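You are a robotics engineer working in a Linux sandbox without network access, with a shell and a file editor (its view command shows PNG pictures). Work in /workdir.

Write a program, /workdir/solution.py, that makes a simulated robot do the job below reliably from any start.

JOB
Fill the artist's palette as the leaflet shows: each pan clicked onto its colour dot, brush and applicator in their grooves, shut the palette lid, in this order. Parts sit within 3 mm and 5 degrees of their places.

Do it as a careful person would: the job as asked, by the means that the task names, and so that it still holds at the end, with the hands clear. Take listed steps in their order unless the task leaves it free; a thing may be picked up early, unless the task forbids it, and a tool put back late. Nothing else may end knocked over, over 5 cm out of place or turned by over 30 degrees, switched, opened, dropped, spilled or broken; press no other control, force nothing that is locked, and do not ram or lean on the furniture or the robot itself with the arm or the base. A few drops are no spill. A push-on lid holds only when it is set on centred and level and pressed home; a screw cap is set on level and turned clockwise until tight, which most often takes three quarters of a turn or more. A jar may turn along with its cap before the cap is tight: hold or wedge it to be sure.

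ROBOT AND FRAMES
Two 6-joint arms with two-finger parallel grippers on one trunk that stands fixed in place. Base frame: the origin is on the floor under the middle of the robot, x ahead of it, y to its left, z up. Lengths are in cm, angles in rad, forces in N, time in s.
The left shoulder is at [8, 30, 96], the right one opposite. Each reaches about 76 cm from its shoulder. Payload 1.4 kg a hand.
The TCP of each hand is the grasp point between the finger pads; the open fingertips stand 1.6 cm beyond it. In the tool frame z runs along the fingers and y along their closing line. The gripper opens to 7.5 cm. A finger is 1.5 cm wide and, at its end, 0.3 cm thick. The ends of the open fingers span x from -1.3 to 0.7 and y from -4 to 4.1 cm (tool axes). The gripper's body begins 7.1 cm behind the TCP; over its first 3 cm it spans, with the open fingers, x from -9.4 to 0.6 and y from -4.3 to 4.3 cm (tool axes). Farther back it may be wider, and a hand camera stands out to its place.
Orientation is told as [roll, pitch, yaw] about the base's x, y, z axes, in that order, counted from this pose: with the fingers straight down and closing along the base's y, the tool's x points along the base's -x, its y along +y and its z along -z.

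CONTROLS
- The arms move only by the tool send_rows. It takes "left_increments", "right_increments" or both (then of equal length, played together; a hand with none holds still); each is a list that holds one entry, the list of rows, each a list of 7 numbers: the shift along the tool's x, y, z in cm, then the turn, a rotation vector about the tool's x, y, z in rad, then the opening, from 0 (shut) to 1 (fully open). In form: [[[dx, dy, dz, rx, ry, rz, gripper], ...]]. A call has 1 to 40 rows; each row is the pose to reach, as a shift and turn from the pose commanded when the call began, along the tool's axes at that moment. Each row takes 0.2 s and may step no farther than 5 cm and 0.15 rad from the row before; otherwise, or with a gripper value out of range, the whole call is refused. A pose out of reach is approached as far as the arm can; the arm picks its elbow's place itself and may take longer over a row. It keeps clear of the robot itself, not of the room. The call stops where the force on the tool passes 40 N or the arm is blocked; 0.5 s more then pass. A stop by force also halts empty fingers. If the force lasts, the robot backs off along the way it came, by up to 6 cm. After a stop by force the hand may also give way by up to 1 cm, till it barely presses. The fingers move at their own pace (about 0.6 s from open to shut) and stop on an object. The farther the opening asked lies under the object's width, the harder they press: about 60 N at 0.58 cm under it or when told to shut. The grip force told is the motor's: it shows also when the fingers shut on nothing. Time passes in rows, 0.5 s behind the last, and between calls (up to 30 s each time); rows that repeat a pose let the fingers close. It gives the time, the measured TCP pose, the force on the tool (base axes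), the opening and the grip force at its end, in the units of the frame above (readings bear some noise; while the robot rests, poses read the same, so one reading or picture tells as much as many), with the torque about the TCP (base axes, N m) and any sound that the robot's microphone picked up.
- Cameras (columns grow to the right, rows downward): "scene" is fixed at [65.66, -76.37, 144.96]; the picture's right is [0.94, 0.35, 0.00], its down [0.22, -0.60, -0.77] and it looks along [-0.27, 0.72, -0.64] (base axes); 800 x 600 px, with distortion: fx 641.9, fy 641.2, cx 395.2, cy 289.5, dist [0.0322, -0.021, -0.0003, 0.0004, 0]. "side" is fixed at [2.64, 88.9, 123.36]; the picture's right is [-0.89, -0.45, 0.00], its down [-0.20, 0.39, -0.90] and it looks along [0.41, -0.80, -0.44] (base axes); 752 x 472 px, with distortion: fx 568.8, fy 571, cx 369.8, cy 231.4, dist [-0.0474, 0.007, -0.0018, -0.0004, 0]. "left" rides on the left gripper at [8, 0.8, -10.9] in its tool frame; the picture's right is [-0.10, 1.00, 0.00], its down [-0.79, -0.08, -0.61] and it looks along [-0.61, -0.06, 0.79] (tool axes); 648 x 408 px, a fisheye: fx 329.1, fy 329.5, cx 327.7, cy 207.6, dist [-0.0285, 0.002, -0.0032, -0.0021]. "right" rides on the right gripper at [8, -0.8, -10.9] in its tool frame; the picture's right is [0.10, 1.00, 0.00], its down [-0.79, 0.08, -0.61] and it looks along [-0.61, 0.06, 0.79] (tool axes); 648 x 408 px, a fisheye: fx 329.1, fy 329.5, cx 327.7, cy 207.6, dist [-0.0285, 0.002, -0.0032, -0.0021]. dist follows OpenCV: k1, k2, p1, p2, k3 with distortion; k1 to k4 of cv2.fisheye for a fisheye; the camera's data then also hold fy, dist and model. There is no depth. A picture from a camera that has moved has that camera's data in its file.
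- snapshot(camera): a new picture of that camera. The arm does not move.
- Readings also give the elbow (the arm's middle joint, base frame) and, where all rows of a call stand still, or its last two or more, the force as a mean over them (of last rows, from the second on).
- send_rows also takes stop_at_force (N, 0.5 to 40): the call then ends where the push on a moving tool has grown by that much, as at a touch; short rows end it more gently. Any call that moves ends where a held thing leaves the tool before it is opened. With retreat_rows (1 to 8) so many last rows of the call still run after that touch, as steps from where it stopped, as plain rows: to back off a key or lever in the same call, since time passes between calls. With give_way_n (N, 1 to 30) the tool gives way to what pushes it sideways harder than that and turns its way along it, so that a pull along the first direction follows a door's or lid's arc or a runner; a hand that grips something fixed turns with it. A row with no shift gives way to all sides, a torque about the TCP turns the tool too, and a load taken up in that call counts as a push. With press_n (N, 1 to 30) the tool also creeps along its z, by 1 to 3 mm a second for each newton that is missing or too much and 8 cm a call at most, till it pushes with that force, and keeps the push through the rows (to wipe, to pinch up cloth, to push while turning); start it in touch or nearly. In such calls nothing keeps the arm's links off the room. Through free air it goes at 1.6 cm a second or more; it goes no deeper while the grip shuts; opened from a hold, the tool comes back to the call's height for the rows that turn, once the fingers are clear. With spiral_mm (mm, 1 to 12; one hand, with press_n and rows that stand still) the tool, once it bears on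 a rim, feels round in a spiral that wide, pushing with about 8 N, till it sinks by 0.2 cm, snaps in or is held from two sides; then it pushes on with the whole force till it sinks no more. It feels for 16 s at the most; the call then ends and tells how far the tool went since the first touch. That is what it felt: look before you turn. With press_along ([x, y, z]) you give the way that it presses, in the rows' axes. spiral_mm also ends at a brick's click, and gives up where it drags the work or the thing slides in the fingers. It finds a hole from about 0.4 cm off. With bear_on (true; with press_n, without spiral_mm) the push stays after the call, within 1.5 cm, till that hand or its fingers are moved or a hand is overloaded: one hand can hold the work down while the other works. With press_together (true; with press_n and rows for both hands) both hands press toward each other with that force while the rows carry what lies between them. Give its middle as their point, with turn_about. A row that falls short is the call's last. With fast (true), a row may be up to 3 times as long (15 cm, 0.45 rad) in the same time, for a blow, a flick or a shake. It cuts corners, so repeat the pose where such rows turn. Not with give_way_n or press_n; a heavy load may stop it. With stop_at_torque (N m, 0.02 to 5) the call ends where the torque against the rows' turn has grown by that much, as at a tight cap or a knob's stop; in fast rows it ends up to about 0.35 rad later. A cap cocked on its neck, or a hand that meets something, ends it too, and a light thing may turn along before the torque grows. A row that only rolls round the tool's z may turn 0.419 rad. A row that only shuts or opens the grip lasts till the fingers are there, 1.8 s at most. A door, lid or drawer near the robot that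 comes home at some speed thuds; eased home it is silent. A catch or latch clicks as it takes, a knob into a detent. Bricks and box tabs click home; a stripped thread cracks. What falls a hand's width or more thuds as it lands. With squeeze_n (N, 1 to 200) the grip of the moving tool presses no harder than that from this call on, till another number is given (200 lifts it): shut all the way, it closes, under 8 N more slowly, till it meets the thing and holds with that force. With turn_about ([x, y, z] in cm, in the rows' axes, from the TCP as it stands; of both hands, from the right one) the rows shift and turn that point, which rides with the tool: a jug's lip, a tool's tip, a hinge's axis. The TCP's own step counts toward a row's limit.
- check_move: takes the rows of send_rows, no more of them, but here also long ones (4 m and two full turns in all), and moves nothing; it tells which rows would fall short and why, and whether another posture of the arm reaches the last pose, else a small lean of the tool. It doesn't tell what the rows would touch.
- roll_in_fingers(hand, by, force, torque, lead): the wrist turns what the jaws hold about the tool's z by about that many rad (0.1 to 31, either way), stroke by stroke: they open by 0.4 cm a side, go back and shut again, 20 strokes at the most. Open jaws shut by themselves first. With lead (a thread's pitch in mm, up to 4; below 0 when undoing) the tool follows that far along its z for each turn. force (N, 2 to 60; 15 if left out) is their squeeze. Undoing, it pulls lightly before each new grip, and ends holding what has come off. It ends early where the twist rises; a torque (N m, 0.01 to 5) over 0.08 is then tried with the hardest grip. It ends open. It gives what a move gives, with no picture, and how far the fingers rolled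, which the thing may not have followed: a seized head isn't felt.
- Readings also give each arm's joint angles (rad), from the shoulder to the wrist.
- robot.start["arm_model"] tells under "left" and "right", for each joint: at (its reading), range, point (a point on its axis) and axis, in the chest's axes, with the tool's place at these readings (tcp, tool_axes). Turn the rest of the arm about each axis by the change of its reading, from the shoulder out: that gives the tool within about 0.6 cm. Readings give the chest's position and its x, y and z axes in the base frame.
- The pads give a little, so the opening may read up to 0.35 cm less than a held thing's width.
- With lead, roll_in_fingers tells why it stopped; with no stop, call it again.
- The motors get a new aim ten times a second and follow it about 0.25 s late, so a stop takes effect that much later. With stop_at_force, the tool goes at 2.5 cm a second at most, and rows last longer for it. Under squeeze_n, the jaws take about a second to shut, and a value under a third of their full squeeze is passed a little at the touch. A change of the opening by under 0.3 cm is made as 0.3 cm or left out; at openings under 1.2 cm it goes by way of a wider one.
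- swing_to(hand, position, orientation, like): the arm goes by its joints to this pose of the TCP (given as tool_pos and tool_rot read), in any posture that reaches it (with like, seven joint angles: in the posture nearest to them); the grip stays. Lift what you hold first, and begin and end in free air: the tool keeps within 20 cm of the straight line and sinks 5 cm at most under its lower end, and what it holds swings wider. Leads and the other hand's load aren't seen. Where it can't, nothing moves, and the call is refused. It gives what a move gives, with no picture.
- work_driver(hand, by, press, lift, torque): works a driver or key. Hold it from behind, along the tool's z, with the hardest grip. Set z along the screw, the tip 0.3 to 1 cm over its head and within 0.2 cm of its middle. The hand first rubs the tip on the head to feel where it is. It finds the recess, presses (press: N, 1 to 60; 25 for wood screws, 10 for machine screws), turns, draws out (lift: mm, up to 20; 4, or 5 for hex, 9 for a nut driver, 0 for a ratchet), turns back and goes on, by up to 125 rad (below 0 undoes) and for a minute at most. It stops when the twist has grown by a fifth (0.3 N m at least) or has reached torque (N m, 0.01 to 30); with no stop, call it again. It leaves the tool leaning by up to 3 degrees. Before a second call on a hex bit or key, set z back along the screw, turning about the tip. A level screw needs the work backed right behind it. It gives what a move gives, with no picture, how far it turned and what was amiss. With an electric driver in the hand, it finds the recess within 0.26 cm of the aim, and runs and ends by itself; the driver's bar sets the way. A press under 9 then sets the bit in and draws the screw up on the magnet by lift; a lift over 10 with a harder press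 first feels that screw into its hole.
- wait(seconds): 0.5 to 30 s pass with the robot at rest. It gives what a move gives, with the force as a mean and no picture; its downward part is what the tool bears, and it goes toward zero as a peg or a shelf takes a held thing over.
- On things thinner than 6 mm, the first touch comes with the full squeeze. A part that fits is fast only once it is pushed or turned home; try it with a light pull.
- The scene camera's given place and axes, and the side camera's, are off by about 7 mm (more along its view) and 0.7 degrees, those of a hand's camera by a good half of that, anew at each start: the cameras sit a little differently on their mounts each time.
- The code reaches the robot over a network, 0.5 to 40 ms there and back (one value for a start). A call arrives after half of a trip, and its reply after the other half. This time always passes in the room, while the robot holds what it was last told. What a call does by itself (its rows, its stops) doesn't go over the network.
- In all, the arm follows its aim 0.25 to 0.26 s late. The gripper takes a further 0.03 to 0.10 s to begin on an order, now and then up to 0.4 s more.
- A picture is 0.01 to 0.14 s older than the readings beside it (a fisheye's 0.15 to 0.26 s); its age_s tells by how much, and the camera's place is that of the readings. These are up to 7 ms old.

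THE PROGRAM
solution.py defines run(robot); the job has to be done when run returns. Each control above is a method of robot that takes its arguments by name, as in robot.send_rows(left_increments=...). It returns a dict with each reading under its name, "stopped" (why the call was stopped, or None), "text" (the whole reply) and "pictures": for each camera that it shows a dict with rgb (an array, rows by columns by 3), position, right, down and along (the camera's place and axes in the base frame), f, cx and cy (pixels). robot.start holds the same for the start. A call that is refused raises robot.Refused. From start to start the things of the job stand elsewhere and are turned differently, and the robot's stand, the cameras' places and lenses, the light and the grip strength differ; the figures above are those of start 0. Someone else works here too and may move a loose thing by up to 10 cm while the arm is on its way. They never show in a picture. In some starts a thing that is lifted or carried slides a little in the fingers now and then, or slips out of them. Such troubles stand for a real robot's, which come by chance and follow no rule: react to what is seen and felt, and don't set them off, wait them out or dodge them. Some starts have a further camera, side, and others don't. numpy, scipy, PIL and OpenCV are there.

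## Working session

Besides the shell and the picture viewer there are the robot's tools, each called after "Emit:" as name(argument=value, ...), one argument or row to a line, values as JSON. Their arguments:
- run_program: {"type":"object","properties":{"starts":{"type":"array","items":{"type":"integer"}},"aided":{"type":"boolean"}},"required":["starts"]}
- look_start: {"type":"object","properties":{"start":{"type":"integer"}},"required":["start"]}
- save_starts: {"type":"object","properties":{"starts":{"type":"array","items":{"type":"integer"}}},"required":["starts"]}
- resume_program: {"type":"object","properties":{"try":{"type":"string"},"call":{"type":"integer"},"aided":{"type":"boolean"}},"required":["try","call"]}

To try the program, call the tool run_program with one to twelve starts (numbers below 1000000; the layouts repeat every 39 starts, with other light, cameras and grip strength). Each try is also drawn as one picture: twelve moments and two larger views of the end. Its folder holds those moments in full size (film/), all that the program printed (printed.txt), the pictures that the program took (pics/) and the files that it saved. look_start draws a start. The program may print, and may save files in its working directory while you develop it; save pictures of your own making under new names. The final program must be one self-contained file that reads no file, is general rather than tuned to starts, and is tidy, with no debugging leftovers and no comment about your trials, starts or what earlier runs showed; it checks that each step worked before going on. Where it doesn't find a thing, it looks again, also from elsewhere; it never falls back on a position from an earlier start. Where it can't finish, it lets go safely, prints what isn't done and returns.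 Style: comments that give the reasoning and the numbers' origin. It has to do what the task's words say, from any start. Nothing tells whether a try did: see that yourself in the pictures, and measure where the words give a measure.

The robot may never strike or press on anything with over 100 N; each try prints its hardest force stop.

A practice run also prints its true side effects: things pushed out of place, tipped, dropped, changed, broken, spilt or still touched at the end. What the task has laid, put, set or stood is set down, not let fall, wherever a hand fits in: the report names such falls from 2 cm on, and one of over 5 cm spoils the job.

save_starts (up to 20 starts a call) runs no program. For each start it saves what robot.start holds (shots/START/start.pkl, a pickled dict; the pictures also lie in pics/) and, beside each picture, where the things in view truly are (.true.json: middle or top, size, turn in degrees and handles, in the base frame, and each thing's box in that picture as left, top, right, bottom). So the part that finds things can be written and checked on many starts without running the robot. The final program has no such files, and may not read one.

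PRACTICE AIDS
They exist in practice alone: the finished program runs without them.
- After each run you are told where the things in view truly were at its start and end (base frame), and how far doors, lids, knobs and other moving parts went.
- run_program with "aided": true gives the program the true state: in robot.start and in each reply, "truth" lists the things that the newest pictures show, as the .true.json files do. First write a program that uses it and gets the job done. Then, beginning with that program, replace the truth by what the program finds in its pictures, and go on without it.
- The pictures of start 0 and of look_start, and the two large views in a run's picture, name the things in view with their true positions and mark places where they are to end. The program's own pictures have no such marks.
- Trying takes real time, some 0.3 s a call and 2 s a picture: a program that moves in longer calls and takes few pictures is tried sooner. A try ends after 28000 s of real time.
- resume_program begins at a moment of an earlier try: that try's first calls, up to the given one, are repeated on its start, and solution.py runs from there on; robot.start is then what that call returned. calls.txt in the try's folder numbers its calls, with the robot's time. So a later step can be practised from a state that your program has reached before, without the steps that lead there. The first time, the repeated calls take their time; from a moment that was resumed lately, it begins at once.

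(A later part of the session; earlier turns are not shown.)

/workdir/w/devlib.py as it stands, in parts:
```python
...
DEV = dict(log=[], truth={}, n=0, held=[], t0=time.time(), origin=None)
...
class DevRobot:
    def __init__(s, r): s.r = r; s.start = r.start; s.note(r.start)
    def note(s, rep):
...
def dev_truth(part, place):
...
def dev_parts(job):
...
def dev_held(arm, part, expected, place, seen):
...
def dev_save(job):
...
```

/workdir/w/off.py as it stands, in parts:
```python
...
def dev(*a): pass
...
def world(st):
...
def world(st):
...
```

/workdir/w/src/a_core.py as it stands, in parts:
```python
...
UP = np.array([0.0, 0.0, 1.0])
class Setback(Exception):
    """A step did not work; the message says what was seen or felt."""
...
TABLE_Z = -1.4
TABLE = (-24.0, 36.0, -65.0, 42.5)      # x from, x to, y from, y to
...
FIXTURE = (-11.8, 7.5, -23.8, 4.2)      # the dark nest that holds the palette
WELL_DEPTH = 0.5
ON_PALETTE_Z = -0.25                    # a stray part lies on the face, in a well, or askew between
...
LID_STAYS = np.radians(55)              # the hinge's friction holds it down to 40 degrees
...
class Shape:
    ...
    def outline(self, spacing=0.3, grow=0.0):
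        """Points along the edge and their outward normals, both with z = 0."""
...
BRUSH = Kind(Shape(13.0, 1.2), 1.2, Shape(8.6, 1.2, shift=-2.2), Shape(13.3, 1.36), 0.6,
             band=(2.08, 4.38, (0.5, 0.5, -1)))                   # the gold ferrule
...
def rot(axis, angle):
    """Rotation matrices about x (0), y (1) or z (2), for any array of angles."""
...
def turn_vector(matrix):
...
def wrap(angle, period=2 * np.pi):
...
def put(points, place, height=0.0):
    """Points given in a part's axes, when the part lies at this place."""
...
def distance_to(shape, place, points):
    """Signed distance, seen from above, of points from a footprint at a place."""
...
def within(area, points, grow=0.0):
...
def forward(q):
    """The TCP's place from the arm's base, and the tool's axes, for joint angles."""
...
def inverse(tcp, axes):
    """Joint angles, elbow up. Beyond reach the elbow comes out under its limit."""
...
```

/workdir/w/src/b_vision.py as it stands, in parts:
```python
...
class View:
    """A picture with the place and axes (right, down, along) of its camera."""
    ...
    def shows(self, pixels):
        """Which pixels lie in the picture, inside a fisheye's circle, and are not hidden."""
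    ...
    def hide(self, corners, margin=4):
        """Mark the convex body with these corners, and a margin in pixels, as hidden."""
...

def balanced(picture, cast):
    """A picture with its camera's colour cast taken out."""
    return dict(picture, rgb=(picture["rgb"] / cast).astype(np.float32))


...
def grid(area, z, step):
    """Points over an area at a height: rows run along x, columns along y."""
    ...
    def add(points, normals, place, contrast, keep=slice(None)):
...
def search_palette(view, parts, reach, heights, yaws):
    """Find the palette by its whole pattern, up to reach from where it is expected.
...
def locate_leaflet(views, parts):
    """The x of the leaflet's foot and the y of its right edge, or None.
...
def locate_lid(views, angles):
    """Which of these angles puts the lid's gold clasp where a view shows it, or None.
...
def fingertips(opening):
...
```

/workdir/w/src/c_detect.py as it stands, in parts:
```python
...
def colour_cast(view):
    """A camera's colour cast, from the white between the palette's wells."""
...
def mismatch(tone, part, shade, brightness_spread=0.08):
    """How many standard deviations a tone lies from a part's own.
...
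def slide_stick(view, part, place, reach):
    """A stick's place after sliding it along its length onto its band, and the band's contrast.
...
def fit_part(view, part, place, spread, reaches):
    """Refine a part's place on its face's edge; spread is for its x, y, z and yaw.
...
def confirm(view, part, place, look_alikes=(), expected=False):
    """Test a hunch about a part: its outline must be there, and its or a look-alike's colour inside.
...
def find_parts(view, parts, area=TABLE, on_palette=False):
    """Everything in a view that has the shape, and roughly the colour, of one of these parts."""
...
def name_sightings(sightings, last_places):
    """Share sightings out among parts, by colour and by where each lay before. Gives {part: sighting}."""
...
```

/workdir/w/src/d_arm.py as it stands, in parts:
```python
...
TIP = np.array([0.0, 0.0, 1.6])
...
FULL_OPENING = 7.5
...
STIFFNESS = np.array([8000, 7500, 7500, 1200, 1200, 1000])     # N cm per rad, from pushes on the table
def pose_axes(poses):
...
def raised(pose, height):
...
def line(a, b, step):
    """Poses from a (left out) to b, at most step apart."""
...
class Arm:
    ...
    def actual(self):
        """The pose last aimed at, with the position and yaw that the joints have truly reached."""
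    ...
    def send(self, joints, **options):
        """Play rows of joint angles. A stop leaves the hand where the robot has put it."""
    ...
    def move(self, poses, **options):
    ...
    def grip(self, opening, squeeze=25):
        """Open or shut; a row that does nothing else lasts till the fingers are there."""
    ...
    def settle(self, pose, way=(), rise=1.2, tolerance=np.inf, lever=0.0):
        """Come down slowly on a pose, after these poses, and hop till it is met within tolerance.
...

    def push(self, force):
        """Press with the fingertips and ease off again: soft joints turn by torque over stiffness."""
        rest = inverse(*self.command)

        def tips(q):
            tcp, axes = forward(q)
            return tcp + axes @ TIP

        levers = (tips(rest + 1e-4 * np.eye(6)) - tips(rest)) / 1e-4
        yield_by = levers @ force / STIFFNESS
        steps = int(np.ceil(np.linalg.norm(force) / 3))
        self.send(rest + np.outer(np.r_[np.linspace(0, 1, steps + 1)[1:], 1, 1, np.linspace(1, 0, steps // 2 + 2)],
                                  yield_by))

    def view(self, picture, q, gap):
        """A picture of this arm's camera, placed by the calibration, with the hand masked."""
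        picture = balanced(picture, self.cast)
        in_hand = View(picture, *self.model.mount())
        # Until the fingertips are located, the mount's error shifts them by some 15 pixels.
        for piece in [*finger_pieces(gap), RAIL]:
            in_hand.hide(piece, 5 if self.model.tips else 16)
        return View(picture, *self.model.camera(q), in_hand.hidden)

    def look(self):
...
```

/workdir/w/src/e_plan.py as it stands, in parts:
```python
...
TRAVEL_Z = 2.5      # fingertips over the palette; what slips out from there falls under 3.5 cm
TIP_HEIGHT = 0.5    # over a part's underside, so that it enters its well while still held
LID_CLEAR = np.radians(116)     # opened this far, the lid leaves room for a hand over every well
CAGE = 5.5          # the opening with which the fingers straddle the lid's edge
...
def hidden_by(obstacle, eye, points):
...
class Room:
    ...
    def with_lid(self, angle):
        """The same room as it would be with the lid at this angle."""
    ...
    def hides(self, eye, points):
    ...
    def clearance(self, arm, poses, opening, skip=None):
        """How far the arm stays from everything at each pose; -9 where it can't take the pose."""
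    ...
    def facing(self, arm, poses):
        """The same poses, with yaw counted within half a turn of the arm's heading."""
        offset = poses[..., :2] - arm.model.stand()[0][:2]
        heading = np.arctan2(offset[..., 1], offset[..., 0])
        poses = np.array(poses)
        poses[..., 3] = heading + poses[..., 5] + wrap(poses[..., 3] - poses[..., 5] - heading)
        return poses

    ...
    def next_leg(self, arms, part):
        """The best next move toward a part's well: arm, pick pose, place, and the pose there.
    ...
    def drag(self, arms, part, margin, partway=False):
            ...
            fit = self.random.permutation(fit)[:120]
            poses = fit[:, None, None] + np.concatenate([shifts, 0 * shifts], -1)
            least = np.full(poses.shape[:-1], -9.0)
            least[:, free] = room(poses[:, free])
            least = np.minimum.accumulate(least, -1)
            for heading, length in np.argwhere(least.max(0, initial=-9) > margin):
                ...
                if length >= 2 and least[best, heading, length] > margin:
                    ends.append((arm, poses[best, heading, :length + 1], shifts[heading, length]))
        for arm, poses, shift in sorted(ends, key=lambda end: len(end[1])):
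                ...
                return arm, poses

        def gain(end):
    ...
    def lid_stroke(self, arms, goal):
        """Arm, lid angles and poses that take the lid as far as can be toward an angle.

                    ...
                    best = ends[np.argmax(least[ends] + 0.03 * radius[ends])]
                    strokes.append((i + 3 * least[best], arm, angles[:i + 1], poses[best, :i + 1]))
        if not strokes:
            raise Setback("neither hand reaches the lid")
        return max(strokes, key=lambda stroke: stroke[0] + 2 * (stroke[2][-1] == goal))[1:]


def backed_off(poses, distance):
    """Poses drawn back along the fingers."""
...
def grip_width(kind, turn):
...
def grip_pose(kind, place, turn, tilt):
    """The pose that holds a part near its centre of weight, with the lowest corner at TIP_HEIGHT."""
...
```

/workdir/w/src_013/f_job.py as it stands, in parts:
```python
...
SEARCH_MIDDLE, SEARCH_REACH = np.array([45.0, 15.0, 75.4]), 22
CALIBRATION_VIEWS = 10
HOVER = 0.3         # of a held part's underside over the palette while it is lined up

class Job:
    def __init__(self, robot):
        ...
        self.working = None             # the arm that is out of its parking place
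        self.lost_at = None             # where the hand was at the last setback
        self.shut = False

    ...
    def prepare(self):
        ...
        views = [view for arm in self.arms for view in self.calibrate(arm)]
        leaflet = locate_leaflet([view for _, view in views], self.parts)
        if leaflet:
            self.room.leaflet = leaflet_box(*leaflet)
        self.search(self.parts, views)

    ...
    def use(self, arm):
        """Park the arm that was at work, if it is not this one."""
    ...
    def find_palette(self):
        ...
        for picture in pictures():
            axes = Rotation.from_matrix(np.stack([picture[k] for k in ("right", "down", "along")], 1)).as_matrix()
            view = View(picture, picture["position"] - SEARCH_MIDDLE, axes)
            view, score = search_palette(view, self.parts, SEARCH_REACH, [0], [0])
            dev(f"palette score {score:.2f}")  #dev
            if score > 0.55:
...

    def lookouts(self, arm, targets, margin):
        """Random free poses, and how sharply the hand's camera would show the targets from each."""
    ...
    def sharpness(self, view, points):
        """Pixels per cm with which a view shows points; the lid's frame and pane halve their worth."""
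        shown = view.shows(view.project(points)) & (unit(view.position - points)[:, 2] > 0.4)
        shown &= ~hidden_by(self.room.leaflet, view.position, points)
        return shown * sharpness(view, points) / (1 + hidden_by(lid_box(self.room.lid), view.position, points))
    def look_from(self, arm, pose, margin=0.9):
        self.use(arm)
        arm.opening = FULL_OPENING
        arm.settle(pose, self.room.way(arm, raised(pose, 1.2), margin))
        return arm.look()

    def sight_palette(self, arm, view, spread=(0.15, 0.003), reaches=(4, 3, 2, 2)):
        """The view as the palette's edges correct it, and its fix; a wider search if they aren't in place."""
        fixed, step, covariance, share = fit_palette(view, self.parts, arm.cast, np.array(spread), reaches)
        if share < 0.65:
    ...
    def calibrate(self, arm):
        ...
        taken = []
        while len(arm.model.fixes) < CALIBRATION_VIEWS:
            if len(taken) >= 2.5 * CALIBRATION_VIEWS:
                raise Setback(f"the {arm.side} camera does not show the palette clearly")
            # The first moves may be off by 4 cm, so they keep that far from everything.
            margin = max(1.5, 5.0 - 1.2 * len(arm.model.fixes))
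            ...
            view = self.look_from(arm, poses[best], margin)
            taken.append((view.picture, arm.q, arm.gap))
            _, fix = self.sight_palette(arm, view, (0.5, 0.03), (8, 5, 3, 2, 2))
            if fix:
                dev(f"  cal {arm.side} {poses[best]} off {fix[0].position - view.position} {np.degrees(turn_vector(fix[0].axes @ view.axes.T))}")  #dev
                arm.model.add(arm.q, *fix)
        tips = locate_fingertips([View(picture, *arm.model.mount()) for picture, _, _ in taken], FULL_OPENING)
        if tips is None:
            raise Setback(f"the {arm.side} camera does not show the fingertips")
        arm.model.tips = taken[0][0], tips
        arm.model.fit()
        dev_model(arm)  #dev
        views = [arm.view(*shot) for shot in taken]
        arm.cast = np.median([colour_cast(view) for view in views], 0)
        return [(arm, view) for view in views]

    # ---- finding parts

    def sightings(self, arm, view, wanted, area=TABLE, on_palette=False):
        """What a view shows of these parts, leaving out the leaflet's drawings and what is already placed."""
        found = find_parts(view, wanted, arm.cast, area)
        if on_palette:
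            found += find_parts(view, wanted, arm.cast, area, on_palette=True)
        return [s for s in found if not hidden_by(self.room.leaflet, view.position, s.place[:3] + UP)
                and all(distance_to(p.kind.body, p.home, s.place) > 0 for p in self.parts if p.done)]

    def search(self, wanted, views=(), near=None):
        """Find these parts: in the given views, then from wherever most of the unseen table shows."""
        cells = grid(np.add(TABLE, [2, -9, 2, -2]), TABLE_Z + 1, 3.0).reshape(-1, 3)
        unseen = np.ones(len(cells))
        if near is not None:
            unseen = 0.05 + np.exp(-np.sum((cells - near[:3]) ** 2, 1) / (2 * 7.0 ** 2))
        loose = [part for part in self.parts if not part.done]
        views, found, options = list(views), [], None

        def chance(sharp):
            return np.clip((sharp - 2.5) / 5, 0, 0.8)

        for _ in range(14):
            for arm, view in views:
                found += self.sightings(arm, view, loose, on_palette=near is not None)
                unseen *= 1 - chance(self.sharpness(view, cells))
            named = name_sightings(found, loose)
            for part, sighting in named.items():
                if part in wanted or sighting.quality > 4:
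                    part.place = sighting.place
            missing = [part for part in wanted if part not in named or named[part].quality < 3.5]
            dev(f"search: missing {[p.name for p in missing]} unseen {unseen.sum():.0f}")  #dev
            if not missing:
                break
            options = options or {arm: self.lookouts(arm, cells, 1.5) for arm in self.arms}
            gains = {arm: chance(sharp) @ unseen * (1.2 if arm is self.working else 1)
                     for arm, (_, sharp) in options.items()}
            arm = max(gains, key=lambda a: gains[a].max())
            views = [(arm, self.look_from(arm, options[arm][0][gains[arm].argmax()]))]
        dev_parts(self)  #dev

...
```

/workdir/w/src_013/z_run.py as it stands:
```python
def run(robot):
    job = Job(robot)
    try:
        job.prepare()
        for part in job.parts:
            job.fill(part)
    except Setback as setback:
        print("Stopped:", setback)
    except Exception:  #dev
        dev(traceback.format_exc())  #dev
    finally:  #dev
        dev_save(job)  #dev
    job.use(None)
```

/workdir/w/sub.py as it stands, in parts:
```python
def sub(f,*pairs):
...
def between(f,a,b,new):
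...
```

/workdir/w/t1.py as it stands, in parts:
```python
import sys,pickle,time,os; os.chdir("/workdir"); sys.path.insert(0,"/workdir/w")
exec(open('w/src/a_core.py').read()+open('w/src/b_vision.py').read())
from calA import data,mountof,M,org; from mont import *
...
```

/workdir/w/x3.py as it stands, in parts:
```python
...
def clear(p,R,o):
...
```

```bash
cd /workdir; cat > w/ed.py <<'E'
from sub import *
sub('e_plan.py',
('''        """The same poses, with yaw counted within half a turn of the arm's heading."""''','''        """The same poses, with their angles counted so that the wrist turns the short way."""'''),
('''        poses[..., 3] = heading + poses[..., 5] + wrap(poses[..., 3] - poses[..., 5] - heading)
''','''        poses[..., 3] = heading + wrap(poses[..., 3] - heading)
        poses[..., 5] = poses[..., 3] - heading - wrap(poses[..., 3] - poses[..., 5] - heading)
'''),
('''                    ends.append((arm, poses[best, heading, :length + 1], shifts[heading, length]))''','''                    ends.append((arm, self.facing(arm, poses[best, heading, :length + 1]), shifts[heading, length]))'''),
('angles[:i + 1], poses[best, :i + 1]))','angles[i], self.facing(arm, poses[best, :i + 1])))'),
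('stroke[2][-1] == goal','stroke[2] == goal'),
('"""Arm, lid angles and poses that take the lid as far as can be toward an angle.','"""Arm, angle reached and poses that take the lid as far as can be toward an angle.'))
between('d_arm.py','    def push','    def view','''    def pressing(self, joints, force):
        """Joint angles to command so that the fingertips, held at these, press with a force."""
        def tips(q):
            tcp, axes = forward(q)
            return tcp + axes @ TIP

        joints = joints[..., None, :]
        levers = (tips(joints + 1e-4 * np.eye(6)) - tips(joints)) / 1e-4
        return joints[..., 0, :] + levers @ force / STIFFNESS

    def push(self, force):
        """Press straight down, by 3 N a row, and ease off again."""
        rest = inverse(*self.command)
        full = self.pressing(rest, -force * UP)
        steps = int(np.ceil(force / 3))
        self.send(np.r_[np.linspace(rest, full, steps + 1)[1:], [full, full], np.linspace(full, rest, steps // 2 + 2)])

''')
sub('f_job.py',
('''        self.lost_at = None ''','''        self.fixed_cameras = {}         # name: place, axes and colour cast
        self.lost_at = None '''),
('''        leaflet = locate_leaflet([view for _, view in views], self.parts)''','''        self.adopt_fixed_cameras(origin)
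        leaflet = locate_leaflet(views, self.parts)'''),
('self.search(self.parts, views)','self.search(self.parts, views + self.fixed_views())'),
('''            axes = Rotation.from_matrix(np.stack([picture[k] for k in ("right", "down", "along")], 1)).as_matrix()
            view = View(picture, picture["position"] - SEARCH_MIDDLE, axes)
            view, score = search_palette(view, self.parts, SEARCH_REACH, [0], [0])
''','''            view, score = search_palette(as_told(picture, SEARCH_MIDDLE), self.parts, SEARCH_REACH, [0], [0])
'''),
('''    def lookouts(''','''    def adopt_fixed_cameras(self, origin):
        """Place the fixed cameras that show the palette by it, which takes out most of their error."""
        for name in ("scene", "side"):
            if name in self.robot.start["pictures"]:
                picture = self.robot.snapshot(camera=name)["pictures"][name]
                view, score = search_palette(as_told(picture, origin), self.parts, 4, [0], [0])
                if score > 0.5:
                    self.fixed_cameras[name] = view.position, view.axes, colour_cast(view)

    def fixed_views(self):
        return [View(balanced(self.robot.snapshot(camera=name)["pictures"][name], cast), position, axes)
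                for name, (position, axes, cast) in self.fixed_cameras.items()]

    def lookouts('''),
('shown &= ~hidden_by(self.room.leaflet, view.position, points)','shown &= ~self.room.hides(view.position, points)'),
('''        self.use(arm)
        arm.opening = FULL_OPENING
        arm.settle(pose, self.room.way(arm, raised(pose, 1.2), margin))
        return arm.look()''','''        """The view from a pose; None if no way leads there."""
        self.use(arm)
        arm.opening = FULL_OPENING
        try:
            way = self.room.way(arm, raised(pose, 1.2), margin)
        except Setback:
            return None
        arm.settle(pose, way)
        return arm.look()'''),
('def sight_palette(self, arm, view,','def sight_palette(self, view,'),
('self.parts, arm.cast, np.array','self.parts, np.array'),
('''        while len(arm.model.fixes) < CALIBRATION_VIEWS:
            if len(taken) >= 2.5 * CALIBRATION_VIEWS:
                raise Setback(f"the {arm.side} camera does not show the palette clearly")
''','''        for _ in range(3 * CALIBRATION_VIEWS):
'''),
('''            taken.append((view.picture, arm.q, arm.gap))
            _, fix = self.sight_palette(arm, view,''','''            if view is None:
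                continue
            taken.append((view.picture, arm.q, arm.gap))
            _, fix = self.sight_palette(view,'''),
('''                arm.model.add(arm.q, *fix)
''','''                arm.model.add(arm.q, *fix)
            if len(arm.model.fixes) == CALIBRATION_VIEWS:
                break
        else:
            raise Setback(f"the {arm.side} camera does not show the palette clearly")
'''),
('''        views = [arm.view(*shot) for shot in taken]
        arm.cast = np.median([colour_cast(view) for view in views], 0)
        return [(arm, view) for view in views]''','''        arm.cast = np.median([colour_cast(arm.view(*shot)) for shot in taken], 0)
        return [arm.view(*shot) for shot in taken]'''))
sub('b_vision.py',('''def balanced(''','''def as_told(picture, origin):
    """The view with its camera where the robot says, seen from this origin in the base frame."""
    axes = Rotation.from_matrix(np.stack([picture[k] for k in ("right", "down", "along")], 1)).as_matrix()
    return View(picture, picture["position"] - origin, axes)


def balanced('''))
between('f_job.py','    # ---- finding parts',None,'''    # ---- finding parts

    def sightings(self, view, area=TABLE, strays=()):
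        """The loose parts that a view shows on the table, and the strays among them on the palette."""
        found = find_parts(view, [part for part in self.parts if not part.done], area)
        if strays:
            found += find_parts(view, strays, FIXTURE, on_palette=True)
        for sighting in found:
            # The fixed cameras are placed to 7 mm only, so a hand's camera has the better word.
            sighting.quality *= 1 if view.picture["model"] == "fisheye" else 0.45
        return [s for s in found if not self.room.hides(view.position, s.place[:3] + UP)
                and all(distance_to(p.kind.body, p.home, s.place) > -0.6 for p in self.parts
                        if p.done and p.kind is s.kind and mismatch(s.tone, p, s.shade) < 3.5)]

    def note(self, sightings, last_places, wanted):
        """Update the parts' places. One that isn't wanted is moved only on the word of a good sighting."""
        named = name_sightings(sightings, last_places)
        for part, sighting in named.items():
            if part in wanted or sighting.quality > 5:
                part.place = sighting.place
        return named

    def search(self, wanted, views, near=None):
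        """Find these parts: in the given views, then from wherever most of the unseen table shows."""
        cells = grid(np.add(TABLE, [2, -9, 2, -2]), TABLE_Z + 1, 3.0).reshape(-1, 3)
        unseen = np.ones(len(cells))
        if near is not None:
            apart = np.linalg.norm((cells - near[:3])[:, :2], axis=1)
            unseen = 0.02 + np.exp(-0.5 * (apart / 8) ** 2) + 5 * (apart < 3)
        last_places = {part: part.place for part in self.parts if not part.done}
        strays = wanted if near is not None and within(FIXTURE, near, 12) else ()
        found, options = [], None

        def chance(sharp):
            return np.clip((sharp - 2.5) / 5, 0, 0.7)

        for looks in range(16):
            for view in views:
                found += self.sightings(view, strays=strays)
                unseen *= 1 - chance(self.sharpness(view, cells)) * (view.picture["model"] == "fisheye")
            named = self.note(found, last_places, wanted)
            missing = [part for part in wanted if part not in named or named[part].quality < 3.5 - 0.5 * looks]
            dev(f"search: missing {[(p.name, p in named) for p in missing]} unseen {unseen.sum():.0f}")  #dev
            if not missing:
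                break
            if looks == 0:
                for part in missing:
                    if part in named:       # glimpsed: a closer look is due
                        unseen += 10 * (np.linalg.norm(cells - part.place[:3], axis=1) < 3)
                options = {arm: self.lookouts(arm, cells, 1.5) for arm in self.arms}
            gains = {arm: chance(sharp) @ unseen * (1.2 if arm is self.working else 1)
                     for arm, (_, sharp) in options.items()}
            arm = max(gains, key=lambda a: gains[a].max())
            poses, sharp = options[arm]
            views = list(filter(None, [self.look_from(arm, poses[gains[arm].argmax()])]))
            sharp[gains[arm].argmax()] = 0
            if looks % 5 == 1:
                views += self.fixed_views()
        for part in wanted:
            if part not in named:
                part.place = None
        dev_parts(self)  #dev

    def spot(self, arm, part):
        """Look for a part under the hand, and farther if it is gone. Gives how far off it lay."""
        view, before = arm.look(), part.place
        x, y = before[:2]
        last_places = {other: other.place for other in self.parts if not other.done}
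        # Whatever has been put beside it is noted too, so that the fingers keep clear of it.
        found = self.sightings(view, (x - 9, x + 9, y - 9, y + 9))
        found += filter(None, [confirm(view, part, before, expected=True)])
        if part not in self.note(found, last_places, [part]):
            dev(f"  spot: {part.name} not there")  #dev
            self.search([part], [view], before)
            return np.inf
        period = 2 * np.pi if part.kind is BRUSH else np.pi
        part.place[3] = before[3] + (0 if part.kind.body.round else wrap(part.place[3] - before[3], period))
        dev(f"  spot moved {part.place - before} {dev_truth(part, part.place)}", 1 + (np.linalg.norm(part.place - before) < 0.5))  #dev
        return np.linalg.norm((part.place - before) * [1, 1, 0, part.kind.lever])

    # ---- moving parts

    def fill(self, part):
        """Bring one part into its well, starting over from where it lies after each setback."""
        for _ in range(16):
            try:
                if part.place is None:
                    self.search([part], [], self.lost_at)
                if part.place is not None:
                    self.advance(part)
            except (Setback, self.robot.Refused) as setback:
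                print(f"{part.name}: {setback}")
                dev(f"SETBACK {part.name}: {setback}")  #dev
                self.recover()
            if part.done:
                return
        raise Setback(f"the {part.name} " + ("is nowhere to be seen" if part.place is None else "could not be placed"))

    def advance(self, part):
        """Do the next thing that brings a part nearer to its well."""
        opened = self.room if self.room.lid > LID_CLEAR else self.room.with_lid(LID_REOPENED)
        leg = opened.next_leg(self.arms, part)
        if leg:
            return self.carry(part, *leg) if opened is self.room else self.swing_lid(LID_REOPENED)
        # It lies too far out, or behind the lid: the less the lid has to be raised for it, the better.
        lids = [self.room.lid] + [lid for lid in (np.radians(85), np.radians(68), LID_STAYS) if lid < self.room.lid - 0.1]
        for margin, partway in ((0.7, False), (0.5, True), (0.1, True)):
            for lid in lids:
                room = self.room.with_lid(lid)
                leg = room.next_leg(self.arms, part)
                drag = None if leg else room.drag(self.arms, part, margin, partway)
                if (leg or drag) and lid < self.room.lid:
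                    return self.swing_lid(lid)
                if leg or drag:
                    return self.carry(part, *leg) if leg else self.slide(part, *drag)
        raise Setback("it lies out of reach")

    def recover(self):
        """Set down whatever is still held, right where the hand is, and lift the hand clear."""
        arm = self.working
        arm.swing(*forward(arm.q))
        arm.pose = arm.actual()
        self.lost_at = arm.pose
        if len(arm.load) and arm.gap > 0.5:
            corners = arm.pose[:3] + (arm.load - TIP) @ pose_axes(arm.pose).T
            floor = 0 if within(FIXTURE, corners).any() else TABLE_Z
            arm.move(line(arm.pose, raised(arm.pose, min(0, floor - corners[:, 2].min())), 0.4))
        self.release(arm, min(FULL_OPENING, arm.gap + 1))

    def slide(self, part, arm, poses):
        """Drag a part under the fingertips, which grip its top better than the table does its underside."""
        dev(f"{part.name}: {arm.side} drags {poses[0]} by {(poses[-1] - poses[0])[:2]} lid {np.degrees(self.room.lid):.0f}")  #dev
        self.use(arm)
        arm.opening = 0
        arm.settle(raised(poses[0], 0.3), self.room.way(arm, raised(poses[0], 1.2)), rise=0.9, tolerance=0.2)
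        dev_shot(arm)  #dev
        path = arm.model.joints(np.r_[[poses[0]] * 2, line(poses[0], poses[-1], 0.4), [poses[-1]] * 3]) + arm.lag
        pressed = arm.pressing(path, -DRAG_FORCE * UP)
        part.place = part.place + np.r_[poses[-1, :3] - poses[0, :3], 0]
        arm.send(np.r_[np.linspace(path[0], pressed[0], 6), pressed, np.linspace(pressed[-1], path[-1], 4)])
        arm.pose = poses[-1]
        dev(f"  dragged, tip off {(arm.actual() - arm.pose)[:3]}")  #dev
        arm.move(line(arm.pose, raised(arm.pose, 1.5), 0.5))
        expected = part.place  #dev
        self.search([part], [arm.look()], part.place)
        dev(f"  part off {None if part.place is None else part.place - expected}")  #dev

    def carry(self, part, arm, pick, place, drop):
        """Take a part with the pose pick and set it down at a place with the pose drop."""
        kind, turn = part.kind, pick[3] - part.place[3]
        width = float(grip_width(kind, turn))
        dev(f"{part.name}: {arm.side} {pick[:2].round()} tilt {np.degrees(pick[4]):.0f} to {'home' if place is part.home else place[:2]} t={arm.clock:.0f}")  #dev
        self.use(arm)
        from_palette = within(FIXTURE, part.place)
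        arm.opening = width + 1.6
        above = raised(pick, TRAVEL_Z - pick[2])
        arm.settle(raised(above, -0.6), self.room.way(arm, above), rise=0.6)
        if self.spot(arm, part) > 1.0:
            return
        pick = self.room.facing(arm, grip_pose(kind, part.place, turn, pick[4]))
        if self.room.clearance(arm, raised(pick, np.array([0, 1.2])), arm.opening, part).min() < -0.35:
            return                      # something now lies where a finger was to go
        arm.settle(pick, rise=1.6, tolerance=0.15, lever=2)
        arm.grip(0)
        self.check_grip(arm, width)
        # The pads centre the part and square it to their faces; along them it stays where it lay.
        miss = (arm.actual() - pick)[:3] @ rot(2, pick[3]) * [1, 0, 1]
        dev(f"  gripped gap {arm.gap} miss {miss}", 2)  #dev
        corners = put(kind.body.outline(1.5)[0], part.place)
        arm.load = (corners - pick[:3]) @ pose_axes(pick) + TIP
        part.place = None
        drop = drop + np.r_[rot(2, drop[3]) @ miss, 0, 0, 0]
        arm.move(line(pick, raised(pick, TRAVEL_Z + 0.4 - pick[2]), 0.8))
        way = self.room.way(arm, raised(drop, TRAVEL_Z - drop[2]))
        if place is part.home:
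            self.insert(arm, part, drop, way, width)
        else:
            arm.settle(raised(drop, 0.4), way, rise=TRAVEL_Z - drop[2] - 0.4)
            self.check_grip(arm, width)
            arm.move(line(arm.pose, raised(drop, -0.4 if from_palette else -0.15), 0.2))
            self.release(arm, width + 1.6)
            part.place = place.copy()

    def check_grip(self, arm, width):
        # The pads give by up to 0.35 cm.
        if not width - 0.45 < arm.gap < width + 0.25:
            raise Setback(f"the fingers are {arm.gap:.1f} cm apart, not {width:.1f}")

    def release(self, arm, opening):
        arm.grip(opening)
        arm.load = np.zeros((0, 3))
        arm.move(line(arm.pose, raised(arm.pose, max(0.5, TRAVEL_Z + 0.5 - arm.pose[2])), 0.6))

    def insert(self, arm, part, seat, way, width):
        """Line a held part up with its well in pictures that show both, then lower it in."""
        kind, lift = part.kind, WELL_DEPTH + HOVER
        pose = raised(seat, lift)
        # The part's middle and yaw, from the fingertips and in the hand's level axes.
        held = np.r_[(part.home[:3] - seat[:3]) @ rot(2, seat[3]), part.home[3] - seat[3]]
        arm.settle(pose, way, rise=TRAVEL_Z - pose[2], tolerance=0.3)
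        for attempt in range(5):
            self.check_grip(arm, width)
            now = arm.actual()
            expected = np.r_[now[:3] + rot(2, now[3]) @ held[:3], now[3] + held[3]]
            view = arm.look()
            if kind.pan:
                place, share = fit_part(view, part, expected, (0.3, 0.3, 0.06, 0.01), (10, 6, 3, 2, 2))
            else:
                place, share = slide_stick(view, part, expected, 2.0)
            if share < (0.3 if kind.pan else 8):
                place = expected
            held = np.r_[(place[:3] - now[:3]) @ rot(2, now[3]), place[3] - now[3]]
            view.hide(np.concatenate([put(kind.body.outline(0.8)[0], place, z) for z in (0, kind.height)]))
            # Where a picture fails, the calibration alone is good to about a millimetre.
            fixed = self.sight_palette(view)[0] or view
            turn = fixed.axes @ view.axes.T
            seen = np.r_[fixed.position + turn @ (place[:3] - view.position), place[3] + turn_vector(turn)[2]]
            error = (part.home + [0, 0, lift, 0] - seen) * [1, 1, 1, kind.lever > 0]
            dev(f"  align {attempt} err {error * [1, 1, 1, 57.3]} share {share:.2f} inhand {np.r_[(place - expected)[:3] @ rot(2, now[3]), 57.3 * (place - expected)[3]]} model {seen - place} {dev_truth(part, seen)}", 1 + (share > 0.4 and np.linalg.norm(place - expected) < 0.3))  #dev
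            dev_held(arm, part, expected, place, seen)  #dev
            # The rims lead in by half a millimetre more than the wells' own room.
            if np.linalg.norm(error * [1, 1, 0, kind.lever]) < 0.06 + 0.015 * attempt:
                break
            pose = np.r_[place[:3] + error[:3] + rot(2, error[3]) @ (now[:3] - place[:3]), now[3] + error[3], now[4:]]
            arm.settle(pose, tolerance=0.05, lever=kind.lever)
        drop = lift - error[2]
        arm.heard = []
        arm.move([*line(arm.pose, raised(arm.pose, -drop - 0.1), 0.2), raised(arm.pose, -drop - 0.1)])
        dev(f"  lowered by {(arm.actual() - now)[:3]} of {drop:.2f} heard {arm.heard[-1]} F {arm.force}", 2)  #dev
        self.release(arm, width + 0.9)
        part.place = part.home + [0, 0, 0.1, 0]
        self.press_home(arm, part, seat)

    def press_home(self, arm, part, seat):
        """See that a part lies in its well, then press it down with the shut fingertips."""
        kind = part.kind
        view = arm.look()
        rims = View(view.picture, view.position, view.axes, view.hidden.copy())
        rims.hide(np.concatenate([put(kind.body.outline(0.8, 0.3)[0], part.home, z) for z in (0.5, kind.height + 0.3)]))
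        fixed = self.sight_palette(rims)[0] or view
        fixed.hidden = view.hidden
        part.place, share = fit_part(fixed, part, part.place, (0.3, 0.3, 0.02, 0.03), (8, 5, 3, 2))
        error = (part.place - part.home) * [1, 1, 0, kind.lever]
        dev(f"  released after {DEV['held'][-1]['k'] - [h['k'] for h in DEV['held'] if h['name'] == part.name][0] + 1}: err {error} share {share:.2f} {dev_truth(part, part.place)}", 1 + (np.linalg.norm(error) < 0.15 and share > 0.5))  #dev
        if np.linalg.norm(error) > 0.3:
            part.place[2] = ON_PALETTE_Z
            raise Setback(f"it lies {np.linalg.norm(error):.1f} cm off its well")
        arm.opening = 0
        arm.settle(raised(seat, kind.height - TIP_HEIGHT + 0.4), rise=1.2)
        arm.move(line(arm.pose, raised(arm.pose, -0.45), 0.2))
        before = arm.actual()  #dev
        for force in (16, 23, 30) if kind.pan else (8,):
            arm.push(force)
            dev(f"  push {force} heard {''.join(arm.heard)} at {before[:3] - part.home[:3]} moved {(arm.actual() - before)[:3]}", 1 + (force <= 16))  #dev
            if not kind.pan or "snap" in "".join(arm.heard):
                part.done, part.place = True, part.home
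                break
        arm.move(line(arm.pose, raised(arm.pose, TRAVEL_Z + 0.5 - arm.pose[2]), 0.8))
        if not part.done:
            part.place[2] = ON_PALETTE_Z
            raise Setback("it did not click")

    # ---- the lid

    def stroke_lid(self, goal):
        """Lead the lid toward an angle with one stroke, and see where it has got to."""
        arm, reached, poses = self.room.lid_stroke(self.arms, goal)
        dev(f"lid {np.degrees(self.room.lid):.0f} to {np.degrees(reached):.0f}: {arm.side} {poses[0]}")  #dev
        self.use(arm)
        arm.opening = CAGE
        arm.move(self.room.way(arm, backed_off(poses[0], 5)))
        arm.move([*line(arm.pose, poses[0], 0.8), poses[0], *poses, *[poses[-1]] * 3])
        dev_shot(arm)  #dev
        arm.move(line(arm.pose, backed_off(arm.pose, 5), 0.3))
        angles = np.radians(np.arange(-2, 134, 0.5))
        seen = locate_lid([arm.look(), *self.fixed_views()], angles)
        self.room.lid = reached if seen is None else seen
        return seen

    def swing_lid(self, goal):
        for _ in range(5):
            if abs(goal - self.room.lid) < 0.08:
                return
            # The fingers stand some 1.7 cm off the lid at first, so they go that much farther.
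            self.stroke_lid(goal + 0.11 * np.sign(goal - self.room.lid))
        raise Setback("the lid does not follow the fingers")

    def shut_lid(self):
        self.swing_lid(LID_STAYS)
        seen = self.stroke_lid(0.05)
        self.shut = seen is not None and seen < 0.05
''')
sub('f_job.py',('HOVER = 0.3 ','DRAG_FORCE = 4      # N\nLID_REOPENED = np.radians(122)\nHOVER = 0.3 '))
open('/workdir/w/src/z_run.py','w').write('''def run(robot):
    job = Job(robot)
    try:
        job.prepare()
        for part in job.parts:
            job.fill(part)
        job.shut_lid()
        job.use(None)
    except (Setback, robot.Refused) as setback:
        print("Stopped:", setback)
        dev(f"STOPPED {setback}")  #dev
    except Exception:  #dev
        dev(traceback.format_exc())  #dev
    finally:  #dev
        dev_save(job)  #dev
''')
E
cd w; python ed.py; cd ..; cat >> w/devlib.py <<'E'
def dev_shot(arm):
    if DEV.get('shots'): arm.robot.snapshot(camera='scene'); arm.look()
E
sed -i 's/s.r = r; s.start = r.start;/s.r = r; s.Refused = r.Refused; s.start = r.start;/' w/devlib.py
cat > w/p8.py <<'E'
from off import *
from multiprocessing import Pool
def job(st):
    o,parts,room,arms=world(st); J=Job.__new__(Job); J.room=room; J.arms=arms; J.parts=parts; txt=[]; t0=time.time()
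    def carry(part,arm,pick,place,drop):
        if place is part.home: part.done=True; tl.append(np.degrees(pick[4]))
        else: txt.append(f'relay{np.degrees(pick[4]):.0f}')
        part.place=place.copy()
    def slide(part,arm,poses):
        txt.append(f'[{part.name} {part.place[:2].round()} {arm.side[0]} drag {(poses[-1]-poses[0])[:2].round()} {np.degrees(poses[0,3:]).round()}]'); part.place=part.place+np.r_[(poses[-1]-poses[0])[:3],0]
    def swing(g): room.lid=g; txt.append(f'LID{np.degrees(g):.0f}')
    J.carry,J.slide,J.swing_lid=carry,slide,swing; tl=[]
    for p in parts:
        for _ in range(9):
            if p.place is None or p.done: break
            try: J.advance(p)
            except Setback as s: txt.append(f'FAIL {p.name} {p.place[:2].round()}'); break
        p.place=p.home; p.done=True
    return f'{st} {time.time()-t0:.0f}s tilt{max(tl):.0f} '+' '.join(txt)
if __name__=='__main__':
    for t in Pool(2).imap(job,[int(a) for a in sys.argv[1:]] or range(39)): print(t,flush=True)
E
time python w/p8.py
```

```text
< truncated: earlier output is in /tmp/bash_jobs.1000/410154d1ac7e/stdout >
3. 0.] [24. 40.  0.]] [beige pan [ 15. -27.] r drag [3. 0.] [24. 45. 15.]] [beige pan [ 18. -27.] r drag [-3.  2.] [16. 45. 15.]] [beige pan [ 15. -25.] r drag [-3.  0.] [24. 45.  0.]] [beige pan [ 12. -25.] r drag [3. 0.] [32. 45. -0.]] [beige pan [ 15. -25.] r drag [-3.  0.] [24. 45.  0.]] [beige pan [ 12. -25.] r drag [3. 0.] [16. 50. -0.]] [beige pan [ 15. -25.] r drag [-3.  0.] [16. 50.  0.]] relay15 relay39 relay0 relay15 relay-3 relay18
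3 8s tilt6 relay27 relay-15 relay0 relay0
4 3s tilt6 relay-3
5 4s tilt6 relay42 relay30 relay24 relay27 relay-3 relay12 relay15
6 229s tilt6 [brown pan [ 17. -31.] r drag [3. 0.] [24. 50.  0.]] [brown pan [ 20. -31.] r drag [0. 3.] [ 8. 50. 30.]] [brown pan [ 20. -28.] r drag [-3.  2.] [16. 50. 45.]] [brown pan [ 18. -26.] r drag [-3.  2.] [40. 50.  0.]] [brown pan [ 15. -25.] r drag [-3.  0.] [32. 50.  0.]] [brown pan [ 12. -25.] r drag [3. 0.] [32. 50.  0.]] [brown pan [ 15. -25.] r drag [-3.  0.] [40. 50.  0.]] [brown pan [ 12. -25.] r drag [3. 0.] [40. 45. 15.]] [brown pan [ 15. -25.] r drag [-3.  0.] [32. 50.  0.]] relay3 relay33 LID55 [black pan [11. -3.] l drag [1. 4.] [-56.  45. -30.]] relay33 LID122 relay27 [pink blusher [  0. -28.] l drag [3. 0.] [-32.  45.   0.]] [pink blusher [  3. -28.] l drag [3. 0.] [ -8.  50. -30.]] [pink blusher [  6. -28.] l drag [-3.  1.] [-16.  50. -30.]] [pink blusher [  3. -27.] l drag [3. 0.] [-16.  50. -30.]] [pink blusher [  6. -27.] l drag [-3.  0.] [ -8.  50. -30.]] [pink blusher [  3. -27.] l drag [3. 0.] [-16.  50. -30.]] [pink blusher [  6. -27.] l drag [-3.  0.] [-16.  50. -30.]] [pink blusher [  3. -27.] l drag [3. 0.] [-16.  50. -30.]] [pink blusher [  6. -27.] l drag [-3.  0.] [-16.  50. -30.]]
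7 278s tilt6 relay3 [brown pan [-14. -35.] l drag [3. 0.] [-48.  35.   0.]] [brown pan [-11. -35.] l drag [2. 2.] [-88.  40.   0.]] [brown pan [ -9. -33.] l drag [2. 2.] [-24.  40.   0.]] [brown pan [ -6. -31.] l drag [3. 0.] [-56.  40.   0.]] [brown pan [ -3. -31.] l drag [3. 0.] [-56.  45.   0.]] [brown pan [ -0. -31.] l drag [3. 0.] [-48.  45.  30.]] [brown pan [  3. -31.] l drag [3. 2.] [-24.  50. -30.]] [brown pan [  5. -29.] l drag [3. 0.] [-24.  55. -45.]] [brown pan [  8. -29.] l drag [3. 2.] [-40.  55.  60.]] relay12 relay45 [pink blusher [  5. -34.] l drag [3. 0.] [-32.  60. -75.]] [pink blusher [  8. -34.] l drag [-3.  2.] [-24.  60. -75.]] [pink blusher [  6. -33.] l drag [3. 0.] [-32.  60. -60.]] [pink blusher [  9. -33.] l drag [-3.  1.] [-48.  60.  75.]] [pink blusher [  6. -32.] l drag [3. 0.] [-24.  55. -75.]] [pink blusher [  9. -32.] l drag [-1.  3.] [-24.  55. -75.]] [pink blusher [  8. -29.] l drag [3. 1.] [-40.  55.  75.]] [pink blusher [ 11. -28.] l drag [-3.  1.] [-40.  55.  75.]] [pink blusher [  8. -27.] l drag [3. 0.] [-40.  55.  60.]]
8 5s tilt6 relay3 relay0 relay33
9 4s tilt6 
10 13s tilt6 relay45 LID85 [green pan [17. -5.] r drag [ 1. -4.] [ 72.  45. -15.]] relay42 LID122
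11 57s tilt6 relay42 relay24 relay30 relay12 LID68 [blue pan [16. -6.] l drag [-1.  3.] [-56.  45.  30.]] LID55 [blue pan [16. -4.] l drag [-2.  2.] [-48.  45.   0.]] [blue pan [13. -1.] l drag [-1.  3.] [-40.  35.   0.]] relay30 LID122 [pink blusher [ 13. -26.] l drag [-4. -1.] [-16.  45.  75.]] relay36 relay12 relay15 [applicator [ 7. 12.] l drag [-2.  4.] [-24.  20.   0.]]
12 149s tilt6 relay48 relay6 relay3 relay24 relay9 [pink blusher [ -7. -49.] l drag [3. 0.] [-72.  60.  60.]] [pink blusher [ -4. -49.] l drag [3. 2.] [-64.  60.  75.]] [pink blusher [ -1. -48.] l drag [3. 2.] [-40.  60. -90.]] [pink blusher [  1. -46.] l drag [2. 2.] [-72.  60.  90.]] [pink blusher [  4. -44.] l drag [2. 2.] [-64.  60.  75.]] [pink blusher [  6. -42.] l drag [2. 2.] [-56.  60.  90.]] [pink blusher [  8. -40.] l drag [2. 3.] [-48.  60.  90.]] [pink blusher [  9. -37.] l drag [2. 3.] [-16.  60. -75.]] [pink blusher [ 11. -35.] l drag [2. 2.] [ -8.  60. -75.]] relay24 relay33
13 16s tilt3 [brown blusher [ 21. -20.] r drag [-2. -7.] [80. 55. 45.]] relay42 relay-9
Still running in the background as job /tmp/bash_jobs.1000/410154d1ac7e (pid 4219).
```

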